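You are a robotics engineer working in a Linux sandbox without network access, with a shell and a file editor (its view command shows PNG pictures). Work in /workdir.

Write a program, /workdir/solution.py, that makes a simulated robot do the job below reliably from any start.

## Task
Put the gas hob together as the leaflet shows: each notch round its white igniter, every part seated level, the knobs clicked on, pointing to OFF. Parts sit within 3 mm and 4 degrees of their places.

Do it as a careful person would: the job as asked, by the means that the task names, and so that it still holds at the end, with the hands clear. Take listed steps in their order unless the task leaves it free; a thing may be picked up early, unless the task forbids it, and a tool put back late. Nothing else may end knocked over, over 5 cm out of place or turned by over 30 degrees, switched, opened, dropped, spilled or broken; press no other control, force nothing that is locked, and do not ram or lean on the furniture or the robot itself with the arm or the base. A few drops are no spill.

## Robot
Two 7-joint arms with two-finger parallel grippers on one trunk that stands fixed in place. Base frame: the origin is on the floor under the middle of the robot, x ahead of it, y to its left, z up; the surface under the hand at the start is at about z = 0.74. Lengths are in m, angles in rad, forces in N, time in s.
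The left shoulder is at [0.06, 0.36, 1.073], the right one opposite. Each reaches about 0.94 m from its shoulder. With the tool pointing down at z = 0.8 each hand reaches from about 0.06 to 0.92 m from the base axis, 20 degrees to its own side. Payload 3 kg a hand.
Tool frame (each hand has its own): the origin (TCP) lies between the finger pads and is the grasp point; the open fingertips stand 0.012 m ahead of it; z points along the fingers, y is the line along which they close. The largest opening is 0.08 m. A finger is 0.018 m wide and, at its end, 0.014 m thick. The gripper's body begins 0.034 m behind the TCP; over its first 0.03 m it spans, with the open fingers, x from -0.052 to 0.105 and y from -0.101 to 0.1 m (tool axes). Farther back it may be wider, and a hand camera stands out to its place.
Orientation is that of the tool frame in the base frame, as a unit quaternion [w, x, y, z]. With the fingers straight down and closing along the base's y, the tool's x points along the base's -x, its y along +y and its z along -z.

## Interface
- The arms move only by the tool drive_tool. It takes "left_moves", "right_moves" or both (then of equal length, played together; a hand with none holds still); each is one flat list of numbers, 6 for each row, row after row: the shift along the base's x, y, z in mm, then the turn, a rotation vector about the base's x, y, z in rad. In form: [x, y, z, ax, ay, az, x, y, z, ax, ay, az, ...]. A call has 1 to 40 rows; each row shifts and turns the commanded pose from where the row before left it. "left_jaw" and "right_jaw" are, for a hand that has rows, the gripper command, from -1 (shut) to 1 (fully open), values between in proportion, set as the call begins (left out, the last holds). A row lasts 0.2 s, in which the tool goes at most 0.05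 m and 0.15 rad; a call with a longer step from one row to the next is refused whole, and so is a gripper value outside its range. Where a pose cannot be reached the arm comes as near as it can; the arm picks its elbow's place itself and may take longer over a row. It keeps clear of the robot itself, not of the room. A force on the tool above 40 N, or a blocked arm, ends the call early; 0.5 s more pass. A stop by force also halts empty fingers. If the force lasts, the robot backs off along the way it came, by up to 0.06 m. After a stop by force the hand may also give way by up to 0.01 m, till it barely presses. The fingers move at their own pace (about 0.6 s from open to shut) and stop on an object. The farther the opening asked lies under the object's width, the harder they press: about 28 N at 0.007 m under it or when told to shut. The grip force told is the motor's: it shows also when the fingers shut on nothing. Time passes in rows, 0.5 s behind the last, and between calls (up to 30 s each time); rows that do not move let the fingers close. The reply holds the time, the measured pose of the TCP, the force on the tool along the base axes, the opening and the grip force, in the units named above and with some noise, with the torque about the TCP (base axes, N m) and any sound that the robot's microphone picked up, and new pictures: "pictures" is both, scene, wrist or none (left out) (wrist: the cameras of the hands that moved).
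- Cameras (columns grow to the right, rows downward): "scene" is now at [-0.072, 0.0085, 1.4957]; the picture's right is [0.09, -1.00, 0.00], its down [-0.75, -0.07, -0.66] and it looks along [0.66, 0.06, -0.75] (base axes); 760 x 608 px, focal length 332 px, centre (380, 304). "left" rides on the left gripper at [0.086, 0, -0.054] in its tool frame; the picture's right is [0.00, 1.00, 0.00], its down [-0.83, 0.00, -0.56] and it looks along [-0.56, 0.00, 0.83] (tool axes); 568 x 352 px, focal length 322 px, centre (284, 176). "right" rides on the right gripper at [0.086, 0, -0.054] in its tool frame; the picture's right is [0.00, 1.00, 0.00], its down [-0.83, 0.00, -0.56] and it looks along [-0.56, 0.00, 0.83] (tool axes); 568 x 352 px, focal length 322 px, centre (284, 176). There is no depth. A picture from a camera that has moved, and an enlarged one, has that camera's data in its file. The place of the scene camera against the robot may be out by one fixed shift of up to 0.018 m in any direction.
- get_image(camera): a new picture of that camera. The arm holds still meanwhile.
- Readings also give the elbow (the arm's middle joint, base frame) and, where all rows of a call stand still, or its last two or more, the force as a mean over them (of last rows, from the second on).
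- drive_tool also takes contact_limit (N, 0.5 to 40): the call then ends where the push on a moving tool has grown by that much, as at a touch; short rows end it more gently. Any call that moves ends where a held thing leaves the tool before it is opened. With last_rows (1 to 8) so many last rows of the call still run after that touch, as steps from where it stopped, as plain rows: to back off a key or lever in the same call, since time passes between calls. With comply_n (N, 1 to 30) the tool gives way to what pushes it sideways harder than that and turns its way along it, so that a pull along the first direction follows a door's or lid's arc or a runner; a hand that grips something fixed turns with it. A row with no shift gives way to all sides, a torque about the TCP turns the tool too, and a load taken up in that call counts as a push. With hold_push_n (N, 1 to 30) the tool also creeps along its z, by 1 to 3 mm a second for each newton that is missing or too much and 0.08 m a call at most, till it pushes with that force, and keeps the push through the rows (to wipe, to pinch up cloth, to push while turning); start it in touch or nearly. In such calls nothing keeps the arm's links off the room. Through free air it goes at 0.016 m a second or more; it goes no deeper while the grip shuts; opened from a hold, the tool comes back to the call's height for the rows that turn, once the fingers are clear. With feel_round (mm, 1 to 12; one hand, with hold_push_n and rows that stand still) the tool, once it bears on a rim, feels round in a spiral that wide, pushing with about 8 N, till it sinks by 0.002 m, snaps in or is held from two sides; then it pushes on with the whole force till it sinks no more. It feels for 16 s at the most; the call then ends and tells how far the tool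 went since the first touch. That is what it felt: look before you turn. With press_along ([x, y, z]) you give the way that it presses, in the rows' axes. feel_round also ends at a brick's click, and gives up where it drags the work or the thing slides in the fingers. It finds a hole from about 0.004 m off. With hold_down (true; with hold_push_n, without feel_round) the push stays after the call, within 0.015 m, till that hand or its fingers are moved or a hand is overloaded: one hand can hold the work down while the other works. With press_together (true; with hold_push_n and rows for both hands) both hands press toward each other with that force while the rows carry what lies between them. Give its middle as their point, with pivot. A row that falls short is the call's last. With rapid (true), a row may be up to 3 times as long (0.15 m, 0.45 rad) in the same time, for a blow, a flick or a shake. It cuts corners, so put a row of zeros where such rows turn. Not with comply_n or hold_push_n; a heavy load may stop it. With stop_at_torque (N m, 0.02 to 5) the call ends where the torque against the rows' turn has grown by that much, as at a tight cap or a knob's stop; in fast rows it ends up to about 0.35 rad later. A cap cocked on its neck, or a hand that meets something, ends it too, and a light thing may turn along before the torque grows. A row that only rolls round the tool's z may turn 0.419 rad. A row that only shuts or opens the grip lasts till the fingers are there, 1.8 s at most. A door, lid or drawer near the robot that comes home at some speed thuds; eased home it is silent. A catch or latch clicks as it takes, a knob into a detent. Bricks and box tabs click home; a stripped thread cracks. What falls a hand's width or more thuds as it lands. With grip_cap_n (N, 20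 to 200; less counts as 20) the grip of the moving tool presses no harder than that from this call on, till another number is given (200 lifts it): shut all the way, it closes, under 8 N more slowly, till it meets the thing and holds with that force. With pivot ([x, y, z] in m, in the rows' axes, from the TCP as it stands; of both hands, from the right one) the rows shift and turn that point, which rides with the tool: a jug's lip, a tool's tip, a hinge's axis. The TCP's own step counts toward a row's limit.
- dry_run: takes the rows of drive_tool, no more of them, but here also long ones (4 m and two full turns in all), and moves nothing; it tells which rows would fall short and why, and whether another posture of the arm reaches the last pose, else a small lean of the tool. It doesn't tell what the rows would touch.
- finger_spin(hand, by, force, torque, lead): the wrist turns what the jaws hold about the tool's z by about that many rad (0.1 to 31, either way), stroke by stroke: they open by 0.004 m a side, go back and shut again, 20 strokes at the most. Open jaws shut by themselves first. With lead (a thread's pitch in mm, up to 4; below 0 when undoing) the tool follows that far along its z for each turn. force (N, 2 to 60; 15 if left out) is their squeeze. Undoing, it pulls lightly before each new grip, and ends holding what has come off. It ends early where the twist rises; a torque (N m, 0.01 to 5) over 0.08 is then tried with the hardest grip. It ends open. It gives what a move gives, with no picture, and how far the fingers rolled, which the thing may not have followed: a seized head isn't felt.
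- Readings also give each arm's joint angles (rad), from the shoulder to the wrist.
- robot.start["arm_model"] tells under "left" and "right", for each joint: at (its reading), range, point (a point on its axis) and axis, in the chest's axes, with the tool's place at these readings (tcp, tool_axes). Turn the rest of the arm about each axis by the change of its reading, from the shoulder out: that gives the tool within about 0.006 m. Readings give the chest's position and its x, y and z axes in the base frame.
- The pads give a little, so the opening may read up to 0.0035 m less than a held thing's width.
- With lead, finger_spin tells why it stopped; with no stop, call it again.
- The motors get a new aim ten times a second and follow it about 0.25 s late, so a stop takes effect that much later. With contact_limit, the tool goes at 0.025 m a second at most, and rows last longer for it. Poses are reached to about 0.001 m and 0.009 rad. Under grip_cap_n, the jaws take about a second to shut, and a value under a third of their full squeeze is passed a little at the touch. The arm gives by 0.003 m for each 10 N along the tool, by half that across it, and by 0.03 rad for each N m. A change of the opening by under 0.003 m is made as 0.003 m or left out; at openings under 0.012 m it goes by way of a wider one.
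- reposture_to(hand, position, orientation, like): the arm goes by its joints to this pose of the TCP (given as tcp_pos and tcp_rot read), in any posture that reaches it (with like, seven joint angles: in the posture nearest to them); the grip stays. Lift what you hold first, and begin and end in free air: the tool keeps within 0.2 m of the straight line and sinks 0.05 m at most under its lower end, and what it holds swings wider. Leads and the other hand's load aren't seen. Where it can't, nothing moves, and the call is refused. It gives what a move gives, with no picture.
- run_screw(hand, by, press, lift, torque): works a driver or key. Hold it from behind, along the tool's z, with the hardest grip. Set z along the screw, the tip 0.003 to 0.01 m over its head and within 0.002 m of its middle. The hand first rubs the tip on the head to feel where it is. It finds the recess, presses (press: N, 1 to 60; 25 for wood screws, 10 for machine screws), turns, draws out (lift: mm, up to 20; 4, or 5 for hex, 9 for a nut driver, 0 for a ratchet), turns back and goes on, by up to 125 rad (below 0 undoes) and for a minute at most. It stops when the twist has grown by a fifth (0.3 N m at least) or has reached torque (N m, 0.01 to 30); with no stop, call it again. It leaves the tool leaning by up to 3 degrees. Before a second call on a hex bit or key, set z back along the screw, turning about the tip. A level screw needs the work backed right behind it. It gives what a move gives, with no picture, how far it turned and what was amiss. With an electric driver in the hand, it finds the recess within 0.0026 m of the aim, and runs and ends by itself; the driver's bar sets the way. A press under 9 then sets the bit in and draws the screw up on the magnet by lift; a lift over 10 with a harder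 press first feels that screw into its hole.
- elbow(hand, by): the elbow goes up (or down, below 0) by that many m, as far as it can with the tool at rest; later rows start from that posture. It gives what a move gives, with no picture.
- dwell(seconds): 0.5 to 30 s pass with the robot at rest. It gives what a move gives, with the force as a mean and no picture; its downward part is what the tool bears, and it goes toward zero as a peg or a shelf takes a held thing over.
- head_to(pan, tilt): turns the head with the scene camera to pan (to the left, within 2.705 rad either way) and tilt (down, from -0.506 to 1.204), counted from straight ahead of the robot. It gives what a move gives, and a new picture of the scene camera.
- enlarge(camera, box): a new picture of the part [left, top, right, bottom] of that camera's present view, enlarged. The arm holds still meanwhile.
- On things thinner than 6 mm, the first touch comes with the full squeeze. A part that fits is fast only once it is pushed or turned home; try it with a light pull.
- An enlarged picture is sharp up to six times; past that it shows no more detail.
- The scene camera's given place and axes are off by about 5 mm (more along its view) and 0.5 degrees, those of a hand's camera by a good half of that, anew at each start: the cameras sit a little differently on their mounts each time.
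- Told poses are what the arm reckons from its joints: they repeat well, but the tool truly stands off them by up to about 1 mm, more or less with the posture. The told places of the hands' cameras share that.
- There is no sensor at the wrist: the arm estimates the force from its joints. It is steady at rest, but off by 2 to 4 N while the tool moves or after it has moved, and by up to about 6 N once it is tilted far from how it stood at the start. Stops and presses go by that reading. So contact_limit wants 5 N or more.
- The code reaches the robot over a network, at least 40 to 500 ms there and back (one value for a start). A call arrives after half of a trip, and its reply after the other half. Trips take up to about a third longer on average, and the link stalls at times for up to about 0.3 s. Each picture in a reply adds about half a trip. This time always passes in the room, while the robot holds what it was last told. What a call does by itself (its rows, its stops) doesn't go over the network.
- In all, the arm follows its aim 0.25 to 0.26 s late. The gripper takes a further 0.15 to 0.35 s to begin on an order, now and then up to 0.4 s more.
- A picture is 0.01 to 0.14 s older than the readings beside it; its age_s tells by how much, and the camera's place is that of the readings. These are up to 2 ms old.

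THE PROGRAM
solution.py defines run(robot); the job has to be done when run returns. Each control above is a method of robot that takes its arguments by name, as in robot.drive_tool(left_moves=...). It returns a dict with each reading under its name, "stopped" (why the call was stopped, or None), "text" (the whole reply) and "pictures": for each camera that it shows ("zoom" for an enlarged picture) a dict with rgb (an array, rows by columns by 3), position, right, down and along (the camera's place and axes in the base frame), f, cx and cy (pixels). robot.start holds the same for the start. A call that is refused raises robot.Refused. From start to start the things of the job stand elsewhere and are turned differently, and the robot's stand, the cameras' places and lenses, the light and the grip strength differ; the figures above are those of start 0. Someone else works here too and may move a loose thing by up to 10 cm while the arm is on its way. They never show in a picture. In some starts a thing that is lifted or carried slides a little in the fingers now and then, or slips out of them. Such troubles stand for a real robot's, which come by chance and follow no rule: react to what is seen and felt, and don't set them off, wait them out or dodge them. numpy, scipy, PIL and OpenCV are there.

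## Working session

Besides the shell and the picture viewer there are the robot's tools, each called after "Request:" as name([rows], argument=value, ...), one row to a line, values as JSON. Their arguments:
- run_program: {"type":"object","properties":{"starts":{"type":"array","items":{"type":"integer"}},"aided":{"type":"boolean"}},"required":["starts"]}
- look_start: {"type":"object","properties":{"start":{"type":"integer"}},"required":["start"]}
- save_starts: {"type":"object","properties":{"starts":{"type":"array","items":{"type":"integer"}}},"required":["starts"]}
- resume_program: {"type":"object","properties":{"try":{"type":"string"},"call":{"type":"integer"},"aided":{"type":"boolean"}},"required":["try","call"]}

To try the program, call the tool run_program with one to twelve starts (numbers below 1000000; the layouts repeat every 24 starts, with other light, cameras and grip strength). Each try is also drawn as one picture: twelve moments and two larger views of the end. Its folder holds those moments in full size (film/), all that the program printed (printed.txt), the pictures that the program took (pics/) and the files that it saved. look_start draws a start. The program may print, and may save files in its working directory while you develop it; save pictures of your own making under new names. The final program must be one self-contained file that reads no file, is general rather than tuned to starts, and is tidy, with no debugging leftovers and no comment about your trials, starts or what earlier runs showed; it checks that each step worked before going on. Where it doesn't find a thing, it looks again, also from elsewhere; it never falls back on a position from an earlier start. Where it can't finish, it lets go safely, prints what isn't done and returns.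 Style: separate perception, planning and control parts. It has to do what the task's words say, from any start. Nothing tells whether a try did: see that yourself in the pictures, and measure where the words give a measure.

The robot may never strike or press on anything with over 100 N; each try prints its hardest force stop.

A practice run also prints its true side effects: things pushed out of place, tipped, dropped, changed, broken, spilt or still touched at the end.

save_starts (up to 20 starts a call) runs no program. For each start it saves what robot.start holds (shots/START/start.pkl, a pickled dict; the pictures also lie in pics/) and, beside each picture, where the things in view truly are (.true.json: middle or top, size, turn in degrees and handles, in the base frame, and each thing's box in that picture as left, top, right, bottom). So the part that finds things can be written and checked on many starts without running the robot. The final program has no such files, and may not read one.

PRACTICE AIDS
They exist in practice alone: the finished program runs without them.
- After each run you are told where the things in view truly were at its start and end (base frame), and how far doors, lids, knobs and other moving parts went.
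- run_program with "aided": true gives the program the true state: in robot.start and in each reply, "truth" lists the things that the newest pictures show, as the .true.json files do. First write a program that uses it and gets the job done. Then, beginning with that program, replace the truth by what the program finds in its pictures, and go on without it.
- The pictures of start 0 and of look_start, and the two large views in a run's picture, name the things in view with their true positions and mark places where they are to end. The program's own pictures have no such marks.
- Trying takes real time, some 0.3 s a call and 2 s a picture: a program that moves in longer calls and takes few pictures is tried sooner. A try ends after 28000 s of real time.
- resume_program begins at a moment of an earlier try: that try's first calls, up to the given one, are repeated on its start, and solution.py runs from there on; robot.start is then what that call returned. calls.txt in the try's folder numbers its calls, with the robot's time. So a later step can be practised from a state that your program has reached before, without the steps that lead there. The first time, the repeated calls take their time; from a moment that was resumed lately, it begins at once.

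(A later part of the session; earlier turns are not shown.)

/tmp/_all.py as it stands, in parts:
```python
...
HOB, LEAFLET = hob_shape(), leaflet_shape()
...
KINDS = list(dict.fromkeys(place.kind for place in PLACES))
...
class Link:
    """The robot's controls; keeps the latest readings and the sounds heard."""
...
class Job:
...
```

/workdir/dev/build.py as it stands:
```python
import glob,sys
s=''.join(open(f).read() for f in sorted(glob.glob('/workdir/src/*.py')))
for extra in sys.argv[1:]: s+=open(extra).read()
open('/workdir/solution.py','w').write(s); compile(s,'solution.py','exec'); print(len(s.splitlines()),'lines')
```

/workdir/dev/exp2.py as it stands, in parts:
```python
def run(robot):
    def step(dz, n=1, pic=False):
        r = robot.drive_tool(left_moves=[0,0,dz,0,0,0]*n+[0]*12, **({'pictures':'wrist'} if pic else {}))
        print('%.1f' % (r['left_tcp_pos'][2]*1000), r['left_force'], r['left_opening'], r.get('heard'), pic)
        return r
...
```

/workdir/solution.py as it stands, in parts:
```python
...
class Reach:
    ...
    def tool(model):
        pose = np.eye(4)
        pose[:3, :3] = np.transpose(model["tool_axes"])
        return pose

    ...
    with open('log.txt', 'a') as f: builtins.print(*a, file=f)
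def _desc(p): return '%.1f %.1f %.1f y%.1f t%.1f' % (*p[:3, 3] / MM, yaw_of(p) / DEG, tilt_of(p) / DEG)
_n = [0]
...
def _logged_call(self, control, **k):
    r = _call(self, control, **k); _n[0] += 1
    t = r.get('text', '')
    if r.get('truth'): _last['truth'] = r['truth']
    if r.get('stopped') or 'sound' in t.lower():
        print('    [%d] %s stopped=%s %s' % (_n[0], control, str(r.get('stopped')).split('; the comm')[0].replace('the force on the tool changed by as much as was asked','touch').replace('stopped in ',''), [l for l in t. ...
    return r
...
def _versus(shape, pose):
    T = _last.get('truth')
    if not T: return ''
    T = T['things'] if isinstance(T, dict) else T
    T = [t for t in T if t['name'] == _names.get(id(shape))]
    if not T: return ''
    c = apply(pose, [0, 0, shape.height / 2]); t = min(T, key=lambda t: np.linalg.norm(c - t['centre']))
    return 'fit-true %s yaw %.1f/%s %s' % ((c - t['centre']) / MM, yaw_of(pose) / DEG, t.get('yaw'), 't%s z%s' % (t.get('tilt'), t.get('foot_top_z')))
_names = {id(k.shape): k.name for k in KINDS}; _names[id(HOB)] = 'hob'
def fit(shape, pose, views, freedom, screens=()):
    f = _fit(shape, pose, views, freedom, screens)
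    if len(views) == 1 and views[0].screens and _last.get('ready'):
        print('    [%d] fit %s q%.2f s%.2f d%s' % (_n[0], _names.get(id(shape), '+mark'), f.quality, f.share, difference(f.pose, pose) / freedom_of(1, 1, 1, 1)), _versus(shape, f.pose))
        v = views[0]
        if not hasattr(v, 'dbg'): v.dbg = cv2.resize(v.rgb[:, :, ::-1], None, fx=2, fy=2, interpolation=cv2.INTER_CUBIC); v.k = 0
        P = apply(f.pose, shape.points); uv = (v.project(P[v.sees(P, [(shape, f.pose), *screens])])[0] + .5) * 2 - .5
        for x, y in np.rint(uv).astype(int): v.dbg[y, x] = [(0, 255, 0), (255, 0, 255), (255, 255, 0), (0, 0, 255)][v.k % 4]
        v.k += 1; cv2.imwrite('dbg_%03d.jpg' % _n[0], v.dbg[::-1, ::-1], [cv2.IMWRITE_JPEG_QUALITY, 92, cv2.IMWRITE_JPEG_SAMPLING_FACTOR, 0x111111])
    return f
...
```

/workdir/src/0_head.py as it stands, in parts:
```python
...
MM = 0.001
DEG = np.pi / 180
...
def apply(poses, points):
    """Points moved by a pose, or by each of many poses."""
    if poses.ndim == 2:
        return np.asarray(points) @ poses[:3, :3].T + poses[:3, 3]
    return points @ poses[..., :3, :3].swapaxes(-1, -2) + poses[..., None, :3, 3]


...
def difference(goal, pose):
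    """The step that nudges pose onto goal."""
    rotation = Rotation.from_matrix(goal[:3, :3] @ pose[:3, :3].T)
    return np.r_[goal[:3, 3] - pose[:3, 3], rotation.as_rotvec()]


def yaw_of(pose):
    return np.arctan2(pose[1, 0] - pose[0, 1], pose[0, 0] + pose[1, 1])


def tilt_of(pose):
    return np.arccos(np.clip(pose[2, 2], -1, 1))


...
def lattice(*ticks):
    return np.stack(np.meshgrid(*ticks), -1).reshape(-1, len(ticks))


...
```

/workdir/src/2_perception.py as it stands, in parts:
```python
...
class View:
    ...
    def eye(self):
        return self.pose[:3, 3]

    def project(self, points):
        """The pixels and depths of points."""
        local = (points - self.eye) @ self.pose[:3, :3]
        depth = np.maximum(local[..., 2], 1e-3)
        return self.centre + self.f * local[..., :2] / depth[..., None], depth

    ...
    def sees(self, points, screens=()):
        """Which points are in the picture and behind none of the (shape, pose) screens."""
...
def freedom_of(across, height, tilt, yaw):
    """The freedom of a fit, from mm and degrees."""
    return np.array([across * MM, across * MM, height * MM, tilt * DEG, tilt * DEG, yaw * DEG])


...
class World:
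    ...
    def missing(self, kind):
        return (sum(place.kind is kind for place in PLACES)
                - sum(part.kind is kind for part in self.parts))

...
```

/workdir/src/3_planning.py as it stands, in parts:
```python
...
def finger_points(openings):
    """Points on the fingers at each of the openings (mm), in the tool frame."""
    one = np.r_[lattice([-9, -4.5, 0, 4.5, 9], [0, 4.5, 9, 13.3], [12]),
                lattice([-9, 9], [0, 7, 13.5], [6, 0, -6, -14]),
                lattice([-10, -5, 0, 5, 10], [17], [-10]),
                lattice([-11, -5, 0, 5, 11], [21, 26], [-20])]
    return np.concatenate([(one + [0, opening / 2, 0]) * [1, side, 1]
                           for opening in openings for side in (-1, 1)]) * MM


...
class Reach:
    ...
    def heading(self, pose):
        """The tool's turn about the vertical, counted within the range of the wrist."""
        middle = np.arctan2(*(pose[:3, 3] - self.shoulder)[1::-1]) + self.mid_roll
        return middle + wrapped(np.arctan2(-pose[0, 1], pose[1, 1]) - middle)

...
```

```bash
        """Moves to the goal, slowly at the end, unless a touch ends the move; tells if one did."""
        start = self.pose
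        back = difference(start, goal)
        near = nudged(goal, back * min(1, slow / np.linalg.norm(back[:3])))
        rows = self.rows(start, near, 5 * MM) + self.rows(near, goal, 1.2 * MM)
        return bool(self.drive(rows, contact_limit=limit)["stopped"])

    def press(self, force):
        """Pushes down with that force on what the tool touches, and eases off again."""
        start = self.pose
        depth = 8 * MM + force * self.GIVE
        if not self.approach(raised(start, -depth), slow=depth, limit=force):
            left = depth - (start[2, 3] - self.pose[2, 3])
            self.drive(np.tile([0, 0, left / 4, 0, 0, 0], 4))

'''+s[b:]
s=s.replace("ROW_TURN, MOST_ROWS, WIDEST = 0.13, 40, 80","ROW_TURN, MOST_ROWS, WIDEST, GIVE = 0.13, 40, 80, 0.4 * MM")
open(p,'w').write(s)
E
cat > src/5_job.py <<'E'
# ---------------------------------------------------------------------------
# The job
# ---------------------------------------------------------------------------

PARKED = {"left": shift(0.45, 0.6, 1.15) @ DOWN, "right": shift(0.45, -0.55, 1.15) @ DOWN}
BARE_PLATE = {"left": shift(-0.06, 0.11), "right": shift(-0.025, -0.115)}
LEVEL, ASKEW = freedom_of(2, 0.4, 0.3, 1.5), freedom_of(3, 3.5, 4, 3)


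class Stuck(Exception):
    """The job can't go on."""


@dataclass
class Hold:
    """A part in a hand; in_hand is its pose in the tool frame."""
    arm: Arm
    part: Part
    grip: Grip
    in_hand: np.ndarray

    @property
    def pose(self):
        return self.arm.pose @ self.in_hand

    @property
    def firm(self):
        return abs(self.arm.opening - self.grip.width + 0.7) < 3


class Job:
    MOST_TRIES = 14

    def __init__(self, robot):
        self.link = Link(robot)
        self.head = Head(self.link)
        self.arms = {side: Arm(self.link, side) for side in PARKED}
        self.world = self.planner = self.hold = None

    # Moving about

    def travel(self, arm, goal, opening=None):
        """Moves an empty hand over everything to the goal, once the other is out of the way."""
        for other in self.arms.values():
            if other is not arm:
                self.park(other)
        corners = route(arm.reach, Relief(self.world), arm.pose, goal, HAND_POINTS, 35 * MM)
        arm.go(*corners, stride=48 * MM, opening=opening)
        arm.raise_elbow()

    def park(self, *arms):
        for arm in arms or self.arms.values():
            goal, pose = PARKED[arm.side], arm.pose
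            if distance(pose, goal) > 0.02:
                arm.go(raised(pose, max(0, 0.95 - pose[2, 3])), goal, stride=48 * MM)

    def look_round(self, target, range_, count):
        """Views of a target from a hand's camera, from different sides."""
        views = []
        for side, pose in self.planner.viewpoints(target, range_, count):
            self.travel(self.arms[side], pose, Arm.WIDEST)
            views.append(self.arms[side].look())
        return views

    # Getting to know the scene

    def prepare(self):
        self.park()
        views = self.head.survey(*WORKTOP, TABLE_GUESS)
        seen = find_hob(views)
        if seen is None:
            raise Stuck("the hob doesn't show")
        hob = levelled(seen)
        self.head.mount = inverse(views[0].told) @ hob @ inverse(seen) @ views[0].told
        self.world = World(hob, find_leaflet([self.head.overview()], hob))
        self.planner = Planner(self.world, {side: arm.reach for side, arm in self.arms.items()})
        left, right = [self.calibrate(arm) for arm in self.arms.values()]
        self.world.hob = nudged(left, difference(right, left) / 2)
        correction = self.world.hob @ inverse(hob)
        self.world.leaflet = correction @ self.world.leaflet
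        self.head.mount = inverse(views[0].told) @ self.world.hob @ inverse(seen) @ views[0].told
        for view in views:
            view.pose = view.told @ self.head.mount
        find_parts(self.world, KINDS, views, *WORKTOP)

    def calibrate(self, arm):
        """Finds where the hand's camera sits; returns the hob's pose as this arm reckons it."""
        spot, views = BARE_PLATE[arm.side], []
        site = self.world.hob @ spot
        for yaw in (-65 * DEG, 0, 65 * DEG):
            self.travel(arm, raised(site, 0.1) @ turn(z=yaw + arm.reach.mid_roll / 2) @ DOWN, 0)
            views.append(arm.look())
        site = fit(HOB, self.world.hob, views, freedom_of(12, 12, 0.2, 1)).pose @ spot
        touch = raised(levelled(site), FINGERTIP) @ turn(z=yaw_of(arm.pose @ DOWN)) @ DOWN
        for clear in (20 * MM, 4 * MM):
            arm.go(raised(touch, clear))
            if not arm.approach(raised(touch, -15 * MM), slow=30 * MM):
                raise Stuck("the hob's plate isn't where it shows")
            touch = arm.pose
        solution = solve_mount(views, site @ inverse(spot), spot, touch[2, 3] - FINGERTIP)
        arm.go(raised(touch, 0.05))
        if solution is None:
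            raise Stuck(f"the {arm.side} hand's camera doesn't show the hob")
        arm.mount, hob = solution
        return hob

    def trace(self, lost):
        """Looks for a part round where it was lost."""
        radius, world = 0.13, self.world
        centre, margin = lost.pose[:2, 3], radius + lost.kind.shape.radius
        self.park()
        views = self.head.survey(centre - margin, centre + margin, world.hob[2, 3])
        views += self.look_round(shift(*centre, world.hob[2, 3]), 0.2 + lost.kind.shape.radius, 2)
        pose = find_fallen(world, lost, views, radius)
        if pose is not None:
            world.parts.append(Part(lost.kind, pose))

    def search(self, kind):
        """Looks all over the table for what is missing, with the head and then with the hands."""
        world = self.world
        self.park()
        find_parts(world, KINDS, self.head.survey(*WORKTOP, world.table), *WORKTOP)
        for spot in lattice([-0.12, 0.14], [-0.56, -0.28, 0, 0.28, 0.56]):
            if world.missing(kind):
                site = world.hob @ shift(*spot)
                views = self.look_round(site, 0.28, 1)
                if views:
                    find_parts(world, KINDS, views, site[:2, 3] - 0.3, site[:2, 3] + 0.3)

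    # Taking a part

    def sight(self, arm, part):
        """Measures a part from above its grasp; tells whether it lies as the plan had it."""
        found = measure(part.kind, part.pose, [arm.look()], self.world.solids(part, near=part.pose),
                        freedom_of(4, 0.8, 0.4, 2), ASKEW)
        if found.quality < 0.35:
            raise Setback(f"the {part.kind.name} isn't where it was")
        if not found.turn_seen:
            found.pose = found.pose @ turn(z=120 * DEG)
        change = abs(difference(found.pose, part.pose))
        part.pose = levelled(found.pose) if tilt_of(found.pose) < 2 * DEG else found.pose
        return change[:3].max() < 8 * MM and change[3:].max() < 8 * DEG

    def take(self, arm, move):
        part, grip, grasp = move.part, move.grip, move.grasp
        above = part.pose @ shift(z=part.kind.shape.height + (8 - grip.tips) * MM) @ move.tool
        arm.go(above)
        arm.settle(above)
        if arm.approach(grasp) and arm.pose[2, 3] > grasp[2, 3] + 1.5 * MM:
            raise Setback(f"the fingers met something on their way to the {part.kind.name}")
        arm.set_fingers(0 if grip.free > grip.width else grip.width + 8)
        centred = arm.pose
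        centred[:3, 3] += centred[:3, 1] * (centred[:3, 1] @ (grasp - centred)[:3, 3])
        hold = Hold(arm, part, grip, inverse(centred) @ part.pose)
        if not hold.firm:
            arm.set_fingers(grip.free)
            raise Setback(f"the grip on the {part.kind.name} is wrong")
        self.hold, part.place = hold, None

    def let_go(self):
        hold, self.hold = self.hold, None
        hold.part.pose = hold.pose
        hold.arm.set_fingers(hold.grip.free)
        height = hold.part.kind.shape.height + (10 - hold.grip.tips) * MM
        hold.arm.go(raised(hold.arm.pose, height), stride=10 * MM)

    # Setting it down

    def check_hold(self, view):
        """Measures how the part lies in the hand."""
        hold = self.hold
        found = measure(hold.part.kind, hold.pose, [view], [], LEVEL, ASKEW)
        if (not hold.firm or found.quality < 0.3
                or abs(difference(found.pose, hold.pose)[5]) > 25 * DEG):
            raise Setback(f"the {hold.part.kind.name} doesn't lie in the hand as it did")
        hold.in_hand = inverse(hold.arm.pose) @ found.pose

    def target(self, move, view):
        """The move's goal, corrected by where the view shows what the part is to sit on."""
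        if move.place is None:
            return move.goal
        world, base = self.world, move.place.base and self.world.part_at(move.place.base)
        screens = [(move.part.kind.shape, self.hold.pose),
                   *world.solids(move.part, base, near=move.goal)[1:]]
        if base is None:
            shape, nominal, freedom = HOB, world.hob, freedom_of(1.5, 0.7, 0.1, 0.1)
        else:
            shape, nominal = base.kind.shape, world.hob @ base.place.pose
            freedom = freedom_of(1.5, 0.5, 0.2, 0.5 * base.kind.square)
        found = fit(shape, nominal, [view], freedom, screens)
        if found.quality < 0.2:
            raise Setback(f"the seat of the {move.place.name} doesn't show")
        return levelled(found.pose @ inverse(nominal) @ move.goal)

    def put(self, move):
        """Carries the held part to the move's goal and lowers it there; returns its pose."""
        hold, arm = self.hold, self.hold.arm
        relief, under = Relief(self.world, hold.part), footprint(hold.part.kind.shape)
        clear = max(0.0, -relief.clearance(move.goal, under, 0)) + 5 * MM
        hover = raised(move.goal, max(clear + 8 * MM, 30 * MM)) @ move.tool
        points = np.r_[HAND_POINTS, apply(hold.in_hand, under)]
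        corners = route(arm.reach, relief, arm.pose, hover, points, 12 * MM)
        arm.go(raised(arm.pose, 10 * MM), *corners, stride=30 * MM)
        clicks = hold.part.kind is KNOB and move.place is not None
        for _ in range(3):
            view = arm.look()
            self.check_hold(view)
            goal = self.target(move, view)
            seat = goal @ inverse(hold.in_hand)
            arm.go(raised(seat, clear), stride=15 * MM)
            arm.settle(raised(seat, clear))
            self.link.sounds = ""
            arm.approach(raised(seat, -5 * MM), slow=13 * MM)
            if not hold.firm:
                raise Setback(f"the {hold.part.kind.name} left the hand")
            if arm.pose[2, 3] - seat[2, 3] < (3.5 if clicks else 1.5) * MM:
                if not clicks or self.click():
                    return goal
            arm.go(raised(seat, hover[2, 3] - seat[2, 3]), stride=15 * MM)
        raise Setback(f"the {hold.part.kind.name} catches on its way down")

    def click(self):
        """Presses the held knob ever harder until it is heard to click on; tells if it was."""
        for force in (16, 22, 28, 34):
            if "snap" not in self.link.sounds:
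                self.hold.arm.press(force)
        return "snap" in self.link.sounds

    def seated(self, part, goal, views):
        """Measures a part; tells whether it sits level at the goal."""
        kind = part.kind
        found = measure(kind, goal, views, self.world.solids(part, near=goal), LEVEL, ASKEW)
        if found.quality < 0.3:
            return False
        part.pose, miss = found.pose, difference(found.pose, goal)
        return (np.hypot(*miss[:2]) < 2.2 * MM and abs(miss[2]) < 2 * MM
                and tilt_of(found.pose) * kind.shape.radius < 1.5 * MM
                and (not kind.period or abs(miss[5]) < (1.2 if kind.square else 3) * DEG))

    def execute(self, move):
        arm, part = self.arms[move.side], move.part
        self.travel(arm, hover_over(move.grasp), move.grip.free)
        if not self.sight(arm, part):
            return
        self.take(arm, move)
        goal = self.put(move)
        seat = arm.pose
        self.let_go()
        if move.place:
            arm.go(hover_over(seat))
            views = [arm.look()]
            if not (self.seated(part, goal, views)
                    or self.seated(part, goal, views + self.look_round(goal, 0.17, 2))):
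                raise Setback(f"the {part.kind.name} doesn't sit right")
            part.pose, part.place = goal, move.place

    # Getting over setbacks

    def recover(self, part):
        """Empties the hand, draws it up, and gives the part up for lost."""
        hold = self.hold
        if hold:
            hold.arm.drive(np.zeros(18))
            part.pose = hold.pose
            if hold.firm:
                self.set_down()
            else:
                self.hold = None
        if part:
            self.world.lose(part)
        for arm in self.arms.values():
            arm.drive(arm.rows(arm.pose, raised(arm.pose, max(0, 0.9 - arm.pose[2, 3])), 15 * MM))

    def set_down(self):
        """Puts the held part on a free spot or, failing that, on whatever is under it."""
        hold, arm = self.hold, self.hold.arm
        move = self.planner.set_down(arm.side, hold.part, hold.grip, inverse(hold.in_hand))
        if move:
            points = np.r_[HAND_POINTS, apply(hold.in_hand, footprint(hold.part.kind.shape))]
            hover = raised(move.goal, 20 * MM) @ move.tool
            with suppress(Setback):
                arm.go(*route(arm.reach, Relief(self.world, hold.part), arm.pose, hover, points,
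                              12 * MM), stride=30 * MM)
        drop = hold.pose[2, 3] - self.world.table + 10 * MM
        if hold.firm:
            arm.approach(raised(arm.pose, -drop), slow=drop)
        with suppress(Setback):
            self.let_go()

    # The leaflet's steps

    def open_places(self):
        return [place for place in PLACES if not (self.world and self.world.part_at(place))]

    def next_move(self, place):
        world = self.world
        while world.lost:
            self.trace(world.lost.pop())
        if world.missing(place.kind):
            self.search(place.kind)
        move = self.planner.next_move(place)
        if move is None:
            raise Stuck(f"no {place.kind.name} can be brought to its place")
        return move

    def assemble(self):
        self.prepare()
        tries = Counter()
        while self.open_places():
            place, move = self.open_places()[0], None
            tries[place] += 1
            if tries[place] > self.MOST_TRIES:
                raise Stuck(f"the {place.name} won't go on")
            try:
                move = self.next_move(place)
                grasp = move.grasp
                self.execute(move)
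            except Setback as setback:
                print(f"{place.name}: {setback}; looking again.")
                if move:
                    self.planner.failed.append(grasp)
                self.recover(move and move.part)


def run(robot):
    job = Job(robot)
    try:
        job.assemble()
    except (Stuck, Setback) as trouble:
        print(f"Stopped: {trouble}.")
    with suppress(Setback):
        job.park()
    undone = [place.name for place in job.open_places()]
    print(f"Not in place: {', '.join(undone)}." if undone else "The hob is put together.")
E
sed -i 's/^from dataclasses import dataclass$/from collections import Counter\nfrom contextlib import suppress\nfrom dataclasses import dataclass/' src/0_head.py
cat > dev/plan_test.py <<'E'
exec(open('/workdir/dev/lib.py').read())
for s in map(int,sys.argv[1:]):
    t0=time.time(); cache=f'/tmp/world{s}.pkl'
    if not os.path.exists(cache):
        P=[loadpic(z) for z in sorted(glob.glob(f'/workdir/runs/009_start{s}/pics/*zoom.png'))]
        V=[View(p,np.eye(4)) for p in P]; seen=find_hob(V)
        true=shift(round(seen[0,3]/0.05-0.4)*0.05+0.02,round(seen[1,3]/0.05)*0.05,0.78)
        mount=inverse(V[0].told)@true@inverse(seen)@V[0].told
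        V=[View(p,mount) for p in P]
        w=World(true,find_leaflet([View(loadpic(f'/workdir/runs/009_start{s}/pics/002_scene.png'),mount)],true))
        find_parts(w,KINDS,V,*WORKTOP)
        pickle.dump((w.hob,w.leaflet,[(KINDS.index(p.kind),p.pose) for p in w.parts]),open(cache,'wb'))
    h,l,pp=pickle.load(open(cache,'rb')); w=World(h,l); w.parts=[Part(KINDS[k],levelled(p)) for k,p in pp]
    T=truth(s); bad=[]
    for p in w.parts:
        t=min(T,key=lambda t:np.hypot(*(p.pose[:2,3]-t['centre'][:2]))); d=np.hypot(*(p.pose[:2,3]-t['centre'][:2]))
        if p.kind is KNOB and d>0.02: continue
        if d>0.003 or t['name']!=p.kind.name: bad.append((p.kind.name,round(d*1000,1)))
    t1=time.time()
    st=pickle.load(open(f'/workdir/shots/{s}/start.pkl','rb'))
    R={k:Reach(st['arm_model'][k],np.array(st['chest position'])) for k in ('left','right')}
    pl=Planner(w,R); out=[]
    for place in PLACES:
        txt=''
        for _ in range(4):
            m=pl.next_move(place)
            if not m: txt+='FAIL'; break
            lean=np.degrees(np.arccos(-m.tool[2,2].clip(-1,1)))
            txt+='%s%s%s%s(%.1f)'%('' if m.part.kind is place.kind else '!',m.side[0].upper(),"'"*m.part.kind.grips.index(m.grip),'%.0f'%lean if abs(lean)>1 else '',m.cost); m.part.pose=m.goal; m.part.place=m.place
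            if m.place: break
        out.append(txt)
    print(s,h[:2,3],len(w.parts),bad,'%.0f %.0f'%(t1-t0,time.time()-t1),'\n  ',' '.join(out),flush=True)
E
rm -f /tmp/world*.pkl; export OMP_NUM_THREADS=1 OPENBLAS_NUM_THREADS=1; (python3 dev/plan_test.py 0 1 2 3 4 5 > /tmp/a.txt 2>&1 &  python3 dev/plan_test.py 6 7 8 9 10 11 > /tmp/b.txt 2>&1; wait); cat /tmp/a.txt /tmp/b.txt
```

```text
0 [0.62 0.1 ] 19 [] 16 5 
   R(5.0)L(0.0) R(0.0) R(0.0) L'(0.8) L(2.6) L'(2.8) L'8(0.5) R(0.5) R22(4.0) R(0.0) R(0.0) R(0.0) R(0.0) R(0.0) R(0.0) L(0.0) L8(0.3) R30(3.1) L'(0.3)
1 [0.62 0.1 ] 19 [] 16 5 
   L15(2.7) R(0.0) R(0.0) L38(6.6) L(2.6) L'(2.8) L'(0.3) R(0.5) R22(3.7) R(0.0) R(0.0) R(0.0) R(0.0) R(0.0) R(0.1) L(0.0) L8(0.2) R30(3.0) L'(0.3)
2 [0.67 0.15] 19 [] 12 5 
   L15(2.1) R15(1.0) R(0.0) L38(6.8) L(2.6) L'(2.8) L'(0.4) R15(1.5) R30(5.4) L(0.0) L(0.1) R(0.0) L15(1.1) R(0.1) R(0.1) L(0.0) L15(0.9) R30(4.0) L'(0.3)
3 [0.62 0.1 ] 19 [] 11 3 
   L15(2.2) R(0.0) R(0.0) L'(0.9) L(2.6) L'(2.8) L'(0.3) R(0.5) R15(2.6) R(0.0) R(0.0) R(0.0) R(0.0) R(0.0) R(0.0) L(0.0) L(0.1) R15(0.7) L'(0.3)
4 [0.62 0.2 ] 19 [] 14 4 
   L(0.1) R15(0.7) R(0.0) L38(8.9) L(2.6) L'(2.8) L'(0.3) R15(1.1) R22(2.4) L(0.0) L8(0.2) R(0.0) L(0.1) R8(0.3) R(0.0) L(0.0) L(0.0) R15(0.7) L'(0.3)
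5 [0.62 0.1 ] 19 [] 13 4 
   L15(2.3) R(0.0) R(0.0) L'(0.8) L(2.6) L'(2.8) L'(0.3) R(0.5) R30(6.3) R(0.0) R(0.0) R(0.0) R(0.0) R(0.0) R(0.1) L(0.0) R8(0.2) L(0.1) L'(0.3)
6 [0.67 0.15] 19 [] 16 5 
   L15(1.9) R15(1.1) R(0.0) L38(7.9) L8(2.8) L'(2.8) L'(0.3) R15(1.5) R22(4.2) L8(0.2) R(0.2) R(0.0) L15(1.1) R(0.1) R(0.0) L(0.0) L22(1.6) R22(2.6) L'(0.3)
7 [0.62 0.1 ] 19 [] 15 4 
   L15(4.1) R(0.0) R(0.0) L'(0.8) L(2.6) L'(2.8) L'8(0.5) R(0.5) R38(7.9) R(0.0) R(0.0) R(0.0) R(0.0) R(0.0) R(0.0) L(0.0) L(0.1) R8(0.4) L'(0.3)
8 [0.62 0.2 ] 19 [] 14 3 
   L(0.1) R15(0.7) R(0.0) L'8(3.1) L8(2.8) L'(2.8) L'(0.4) R15(1.1) R15(1.2) L(0.0) L8(0.2) R(0.0) L8(0.3) R8(0.2) R(0.1) L(0.0) L(0.0) R15(1.0) L'(0.3)
9 [0.62 0.1 ] 19 [] 14 4 
   L15(2.5) R(0.0) R(0.0) L'(0.8) L(2.6) L'(2.8) L'(0.3) R(0.5) R45(10.9) R(0.0) R(0.0) R(0.1) R(0.0) R(0.0) R(0.1) L(0.0) L(0.1) R15(0.6) L'(0.3)
10 [0.62 0.2 ] 19 [] 13 3 
   L(0.2) R15(0.7) R(0.0) L'8(4.4) L(2.6) L'(2.8) L'(0.3) R15(1.1) R15(1.3) L(0.0) L8(0.2) R(0.1) L(0.0) R8(0.2) R(0.1) L(0.0) L(0.0) R8(0.6) L'(0.3)
11 [0.62 0.1 ] 19 [] 13 6 
   L15(1.9) R(0.0) R(0.0) L'(0.8) L(2.6) L'(2.8) L'(0.3) R(0.5) !R15(1.0)R38(6.7) R(0.0) R(0.0) R(0.0) R(0.0) R(0.0) R(0.0) L(0.0) R(0.0) L(0.0) L'(0.3)
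```

```bash
cd /workdir && python3 - <<'E'
p='src/3_planning.py'; s=open(p).read()
s=s.replace("lattice([-9, -4.5, 0, 4.5, 9], [0, 4.5, 9, 13.3], [12])","lattice(np.linspace(-9, 9, 7), np.linspace(0, 13.3, 7), [12])")
open(p,'w').write(s)
E
cat > dev/tail.py <<'E'


# ----- development instrumentation (not part of the final file) -----
import builtins, traceback, pickle, time as _time
np.set_printoptions(precision=1, suppress=True, linewidth=200)
def print(*a):
    with open('log.txt', 'a') as f: builtins.print(*a, file=f)
def _desc(p): return '%.1f %.1f %.1f y%.1f t%.1f' % (*p[:3, 3] / MM, yaw_of(p) / DEG, tilt_of(p) / DEG)
def _d(a, b): return ' '.join('%.1f' % x for x in difference(a, b) / freedom_of(1, 1, 1, 1))
_n, _last = [0], {}
_call = Link.call
def _logged_call(self, control, **k):
    r = _call(self, control, **k); _n[0] += 1
    if r.get('truth'): _last['truth'] = r['truth']['things'] if isinstance(r['truth'], dict) else r['truth']
    stop = str(r.get('stopped') or '').split('; the comm')[0].replace('stopped in ', '')
    if (stop and 'as much as was asked' not in stop) or r.get('heard'):
        print('    [%d] %s %s heard=%s open %.1f %.1f' % (_n[0], control, stop, r.get('heard'), r['left_opening'] / MM, r['right_opening'] / MM))
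    return r
Link.call = _logged_call
_names = {id(k.shape): k.name for k in KINDS}; _names[id(HOB)] = 'hob'
def _versus(name, shape, pose):
    T = [t for t in _last.get('truth', []) if t['name'] == name]
    if not T: return ''
    c = apply(pose, [0, 0, {'cap': 0.006}.get(name[-3:], shape.height / 2)]); t = min(T, key=lambda t: np.linalg.norm(c - t['centre']))
    return '| f-t %s t%s z%s' % (' '.join('%.1f' % x for x in (c - t['centre']) / MM), t.get('tilt'), t.get('foot_top_z'))
def _draw(v, shape, pose, screens):
    if not hasattr(v, 'dbg'): v.dbg = cv2.resize(v.rgb[:, :, ::-1], None, fx=1.5, fy=1.5, interpolation=cv2.INTER_CUBIC); v.k = 0; v.n = _n[0]
    P = apply(pose, shape.points); uv = (v.project(P[v.sees(P, [(shape, pose), *screens])])[0] + .5) * 1.5 - .5
    for x, y in np.rint(uv).astype(int): v.dbg[y, x] = [(0, 255, 0), (255, 0, 255), (255, 255, 0), (0, 0, 255)][v.k % 4]
    v.k += 1; cv2.imwrite('dbg_%03d.jpg' % v.n, v.dbg[::-1, ::-1], [cv2.IMWRITE_JPEG_QUALITY, 92, cv2.IMWRITE_JPEG_SAMPLING_FACTOR, 0x111111])
import sys as _sys
_measure, _fit = measure, fit
def measure(kind, pose, views, screens, *freedoms):
    _last['qs'] = []
    f = _measure(kind, pose, views, screens, *freedoms); who = _sys._getframe(1).f_code.co_name
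    if who not in ('find_parts', '<listcomp>'):
        print('    [%d] %s q%.2f (%s) s%.2f%s d %s %s' % (_n[0], who, f.quality, ' '.join(_last['qs']), f.share, '' if f.turn_seen else ' NOTURN', _d(f.pose, pose), _versus(kind.name, kind.shape, f.pose)))
        if views[-1].screens: _draw(views[-1], kind.shape, f.pose, screens)
    return f
def fit(shape, pose, views, freedom, screens=()):
    f = _fit(shape, pose, views, freedom, screens); _last.setdefault('qs', []).append('%.2f' % f.quality)
    if _sys._getframe(1).f_code.co_name == 'target':
        print('    [%d] target %s q%.2f s%.2f d %s %s' % (_n[0], _names[id(shape)], f.quality, f.share, _d(f.pose, pose), _versus(_names[id(shape)], shape, f.pose)))
        _draw(views[0], shape, f.pose, screens)
    return f
def _wrap(cls, name, after):
    old = getattr(cls, name)
    def new(self, *a, **k):
        r = old(self, *a, **k); after(self, r, *a); return r
    setattr(cls, name, new)
_wrap(Job, 'calibrate', lambda s, r, arm: print('calib', arm.side, _d(arm.mount, np.eye(4)), '|', _desc(r)))
_wrap(Job, 'prepare', lambda s, r: print('found', len(s.world.parts), [k.name for k in KINDS if s.world.missing(k)]))
_wrap(Job, 'trace', lambda s, r, lost: print('TRACE', lost.kind.name, _desc(lost.pose), '->', 'none' if s.world.missing(lost.kind) else _desc(s.world.parts[-1].pose)))
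_wrap(Job, 'search', lambda s, r, kind: print('SEARCH', kind.name, 'missing', [k.name for k in KINDS if s.world.missing(k)]))
_wrap(Job, 'take', lambda s, r, arm, move: print('    grip %.1f miss %s' % (arm.opening, _d(arm.pose, move.grasp))))
_wrap(Job, 'put', lambda s, r, move: print('    down %s' % _d(s.hold.pose, r)))
_execute = Job.execute
def _logged_execute(self, move):
    print('[%d] t=%.0f MOVE %s %s g%d at %s cost %.1f lean %.0f head %.0f -> %s' % (_n[0], self.link.readings['clock'], move.side, move.part.kind.name, move.part.kind.grips.index(move.grip), _desc(move.part.pose), move.cost,
          np.degrees(np.arccos(-move.tool[2, 2].clip(-1, 1))), self.arms[move.side].reach.heading(move.grasp) / DEG, move.place.name if move.place else _desc(move.goal)))
    _execute(self, move)
Job.execute = _logged_execute
_run = run
def run(robot):
    try: _run(robot)
    except Exception: print(traceback.format_exc())
    print('END cpu %.0f' % _time.process_time())
E
cat > dev/rep.sh <<'E'
#!/bin/bash
# short report of a run: everything but routine lines
for d in /workdir/runs/$1_start*; do echo "== $(basename $d) moves $(grep -c MOVE $d/log.txt) snaps $(grep -c snap $d/log.txt)"
grep -v -E 'MOVE|\] (sight|check_hold|target|seated|inspect) |^    (grip|down) |^calib|heard=snap|^found 19' $d/log.txt | cut -c1-${2:-190} | head -${3:-30}; done
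E
chmod +x dev/rep.sh; python3 dev/plan_test.py 1 4 9 && python3 dev/build.py dev/tail.py
```

```text
1 [0.62 0.1 ] 19 [] 0 7 
   L15(2.7) R(0.0) R(0.0) L22(8.5)L'(0.8) L(2.6) L'(2.8) L'(0.3) R(0.5) R22(3.7) R(0.0) R(0.0) R(0.0) R(0.0) R(0.0) R(0.1) L(0.0) L8(0.2) R30(3.0) L'(0.3)
4 [0.62 0.2 ] 19 [] 0 6 
   L(0.1) R15(0.7) R(0.0) L30(11.5)L'(0.8) L(2.6) L'(2.8) L'(0.3) R15(1.1) R22(2.4) L(0.0) L8(0.2) R(0.0) L(0.1) R8(0.3) R(0.0) L(0.0) L(0.0) R15(0.7) L'(0.3)
9 [0.62 0.1 ] 19 [] 0 5 
   L15(2.5) R(0.0) R(0.0) L'(0.8) L(2.6) L'(2.8) L'(0.3) R(0.5) R45(10.9) R(0.0) R(0.0) R(0.1) R(0.0) R(0.0) R(0.1) L(0.0) L(0.1) R15(0.6) L'(0.3)
1781 lines
```

Request:
run_program(starts=[0,1,4,9], aided=true)

```text
start 0: the program ran to its end; ended at 911 s after 457 calls; force stops 0; side effects: none; picture: runs/018_start0/film.png
truly, at the start (base frame, m): wok burner base middle [0.664, -0.23, 0.752], turned -58.0 degrees; brass flame ring middle [0.781, 0.656, 0.748], turned -101.0 degrees; black ring cap middle [0.636, 0.69, 0.745], turned -100.0 degrees; brass inner crown middle [0.474, -0.2, 0.749], turned -64.0 degrees; wok burner cap middle [0.502, -0.269, 0.746], turned -93.0 degrees; large burner crown middle [0.64, -0.365, 0.75], turned -128.0 degrees; large burner cap middle [0.764, -0.434, 0.746], turned -95.0 degrees; small burner crown middle [0.615, -0.474, 0.75], turned -120.0 degrees; small burner cap middle [0.901, -0.4, 0.746], turned -93.0 degrees; knob bezel middle [0.416, -0.306, 0.744], turned -108.0 degrees; knob bezel middle [0.429, -0.408, 0.744], turned -94.0 degrees; knob bezel middle [0.434, -0.491, 0.744], turned -108.0 degrees; large pan support middle [0.518, 0.449, 0.768], turned -84.0 degrees; small pan support middle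 [0.844, 0.451, 0.768], turned -69.0 degrees; small pan support middle [0.909, -0.244, 0.768], turned -78.0 degrees; coffee pot ring middle [0.483, 0.642, 0.746], turned -89.0 degrees
truly, at the end (base frame, m): wok burner base middle [0.704, 0.201, 0.794], turned -90.0 degrees; brass flame ring middle [0.704, 0.201, 0.802], turned -74.0 degrees; black ring cap middle [0.704, 0.201, 0.809], turned -105.0 degrees; brass inner crown middle [0.704, 0.201, 0.807], turned -11.0 degrees; wok burner cap middle [0.703, 0.202, 0.817], turned -84.0 degrees; large burner crown middle [0.725, -0.014, 0.792], turned -90.0 degrees; large burner cap middle [0.725, -0.014, 0.802], turned -99.0 degrees; small burner crown middle [0.524, -0.015, 0.792], turned -89.0 degrees; small burner cap middle [0.524, -0.014, 0.802], turned -108.0 degrees; knob bezel middle [0.47, 0.271, 0.784], turned -107.0 degrees; knob bezel middle [0.47, 0.13, 0.784], turned -49.0 degrees; knob bezel middle [0.47, 0.2, 0.784], turned -62.0 degrees; large pan support middle [0.705, 0.2, 0.808], turned -90.0 degrees; small pan support middle [0.725, -0.015, 0.808], turned -90.0 degrees; small pan support middle [0.525, -0.015, 0.808], turned 0.0 degrees; coffee pot ring middle [0.524, -0.015, 0.835], turned -90.0 degrees

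start 1: the program ran to its end; ended at 1227 s after 620 calls; force stops 0; side effects: none; picture: runs/018_start1/film.png
truly, at the start (base frame, m): wok burner base middle [0.629, -0.222, 0.752], turned -55.0 degrees; brass flame ring middle [0.867, 0.641, 0.748], turned -105.0 degrees; black ring cap middle [0.633, 0.692, 0.745], turned -103.0 degrees; brass inner crown middle [0.457, -0.173, 0.749], turned -61.0 degrees; wok burner cap middle [0.445, -0.237, 0.746], turned -81.0 degrees; large burner crown middle [0.64, -0.365, 0.75], turned -128.0 degrees; large burner cap middle [0.767, -0.422, 0.746], turned -79.0 degrees; small burner crown middle [0.61, -0.48, 0.75], turned -129.0 degrees; small burner cap middle [0.89, -0.397, 0.746], turned -111.0 degrees; knob bezel middle [0.412, -0.304, 0.744], turned -81.0 degrees; knob bezel middle [0.412, -0.378, 0.744], turned -98.0 degrees; knob bezel middle [0.412, -0.495, 0.744], turned -88.0 degrees; large pan support middle [0.5, 0.457, 0.768], turned -80.0 degrees; small pan support middle [0.827, 0.461, 0.768], turned -90.0 degrees; small pan support middle [0.901, -0.235, 0.768], turned -99.0 degrees; coffee pot ring middle [0.472, 0.665, 0.746], turned -79.0 degrees
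truly, at the end (base frame, m): wok burner base middle [0.705, 0.201, 0.794], turned -90.0 degrees; brass flame ring middle [0.705, 0.201, 0.802], turned 12.0 degrees; black ring cap middle [0.706, 0.2, 0.809], turned -108.0 degrees; brass inner crown middle [0.705, 0.202, 0.807], turned 22.0 degrees; wok burner cap middle [0.704, 0.201, 0.817], turned -85.0 degrees; large burner crown middle [0.725, -0.015, 0.792], turned -90.0 degrees; large burner cap middle [0.725, -0.015, 0.802], turned -83.0 degrees; small burner crown middle [0.524, -0.015, 0.792], turned -90.0 degrees; small burner cap middle [0.524, -0.015, 0.802], turned -130.0 degrees; knob bezel middle [0.47, 0.27, 0.784], turned -83.0 degrees; knob bezel middle [0.469, 0.13, 0.784], turned -59.0 degrees; knob bezel middle [0.47, 0.2, 0.784], turned -95.0 degrees; large pan support middle [0.706, 0.2, 0.808], turned -90.0 degrees; small pan support middle [0.725, -0.015, 0.808], turned -90.0 degrees; small pan support middle [0.525, -0.015, 0.808], turned 0.0 degrees; coffee pot ring middle [0.524, -0.016, 0.835], turned -90.0 degrees

start 4: the program ran to its end; ended at 976 s after 502 calls; force stops 0; side effects: none; picture: runs/018_start4/film.png
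truly, at the start (base frame, m): wok burner base middle [0.624, -0.131, 0.752], turned -69.0 degrees; brass flame ring middle [0.854, 0.75, 0.748], turned -102.0 degrees; black ring cap middle [0.646, 0.787, 0.745], turned -85.0 degrees; brass inner crown middle [0.43, -0.07, 0.749], turned -109.0 degrees; wok burner cap middle [0.466, -0.155, 0.746], turned -65.0 degrees; large burner crown middle [0.64, -0.265, 0.75], turned -128.0 degrees; large burner cap middle [0.764, -0.325, 0.746], turned -94.0 degrees; small burner crown middle [0.639, -0.402, 0.75], turned -123.0 degrees; small burner cap middle [0.883, -0.34, 0.746], turned -84.0 degrees; knob bezel middle [0.414, -0.24, 0.744], turned -76.0 degrees; knob bezel middle [0.416, -0.312, 0.744], turned -85.0 degrees; knob bezel middle [0.438, -0.422, 0.744], turned -74.0 degrees; large pan support middle [0.52, 0.572, 0.768], turned -90.0 degrees; small pan support middle [0.792, 0.553, 0.768], turned -105.0 degrees; small pan support middle [0.834, -0.139, 0.768], turned -87.0 degrees; coffee pot ring middle [0.44, 0.772, 0.746], turned -80.0 degrees
truly, at the end (base frame, m): wok burner base middle [0.704, 0.301, 0.794], turned -89.0 degrees; brass flame ring middle [0.706, 0.301, 0.802], turned -53.0 degrees; black ring cap middle [0.706, 0.301, 0.809], turned -85.0 degrees; brass inner crown middle [0.704, 0.301, 0.807], turned -22.0 degrees; wok burner cap middle [0.703, 0.302, 0.817], turned -67.0 degrees; large burner crown middle [0.725, 0.086, 0.792], turned -90.0 degrees; large burner cap middle [0.725, 0.085, 0.802], turned -113.0 degrees; small burner crown middle [0.525, 0.085, 0.792], turned -90.0 degrees; small burner cap middle [0.526, 0.085, 0.802], turned 108.0 degrees; knob bezel middle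 [0.471, 0.37, 0.784], turned 13.0 degrees; knob bezel middle [0.47, 0.301, 0.784], turned -101.0 degrees; knob bezel middle [0.469, 0.231, 0.784], turned -29.0 degrees; large pan support middle [0.706, 0.3, 0.808], turned -90.0 degrees; small pan support middle [0.725, 0.085, 0.808], turned -90.0 degrees; small pan support middle [0.526, 0.086, 0.808], turned 0.0 degrees; coffee pot ring middle [0.525, 0.085, 0.835], turned -90.0 degrees

start 9: the program ran to its end; ended at 745 s after 420 calls; force stops 0; side effects: none; picture: runs/018_start9/film.png
truly, at the start (base frame, m): wok burner base middle [0.622, -0.225, 0.752], turned -58.0 degrees; brass flame ring middle [0.768, 0.643, 0.748], turned -85.0 degrees; black ring cap middle [0.592, 0.676, 0.745], turned -88.0 degrees; brass inner crown middle [0.454, -0.2, 0.749], turned -121.0 degrees; wok burner cap middle [0.441, -0.272, 0.746], turned -113.0 degrees; large burner crown middle [0.644, -0.366, 0.75], turned -115.0 degrees; large burner cap middle [0.76, -0.414, 0.746], turned -91.0 degrees; small burner crown middle [0.71, -0.504, 0.75], turned -101.0 degrees; small burner cap middle [0.942, -0.406, 0.746], turned -87.0 degrees; knob bezel middle [0.406, -0.343, 0.744], turned -89.0 degrees; knob bezel middle [0.442, -0.42, 0.744], turned -82.0 degrees; knob bezel middle [0.431, -0.521, 0.744], turned -93.0 degrees; large pan support middle [0.548, 0.443, 0.768], turned -93.0 degrees; small pan support middle [0.776, 0.463, 0.768], turned -100.0 degrees; small pan support middle [0.851, -0.254, 0.768], turned -85.0 degrees; coffee pot ring middle [0.454, 0.664, 0.746], turned -65.0 degrees
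truly, at the end (base frame, m): wok burner base middle [0.705, 0.199, 0.794], turned -91.0 degrees; brass flame ring middle [0.706, 0.199, 0.802], turned -75.0 degrees; black ring cap middle [0.707, 0.199, 0.809], turned -91.0 degrees; brass inner crown middle [0.705, 0.198, 0.807], turned -67.0 degrees; wok burner cap middle [0.705, 0.198, 0.817], turned -120.0 degrees; large burner crown middle [0.725, -0.015, 0.792], turned -90.0 degrees; large burner cap middle [0.726, -0.015, 0.802], turned -95.0 degrees; small burner crown middle [0.525, -0.016, 0.792], turned -90.0 degrees; small burner cap middle [0.525, -0.015, 0.802], turned 89.0 degrees; knob bezel middle [0.47, 0.13, 0.784], turned -38.0 degrees; knob bezel middle [0.47, 0.27, 0.784], turned -83.0 degrees; knob bezel middle [0.469, 0.2, 0.784], turned -79.0 degrees; large pan support middle [0.706, 0.2, 0.808], turned -90.0 degrees; small pan support middle [0.726, -0.015, 0.808], turned -90.0 degrees; small pan support middle [0.525, -0.015, 0.808], turned -90.0 degrees; coffee pot ring middle [0.524, -0.015, 0.835], turned -90.0 degrees
```

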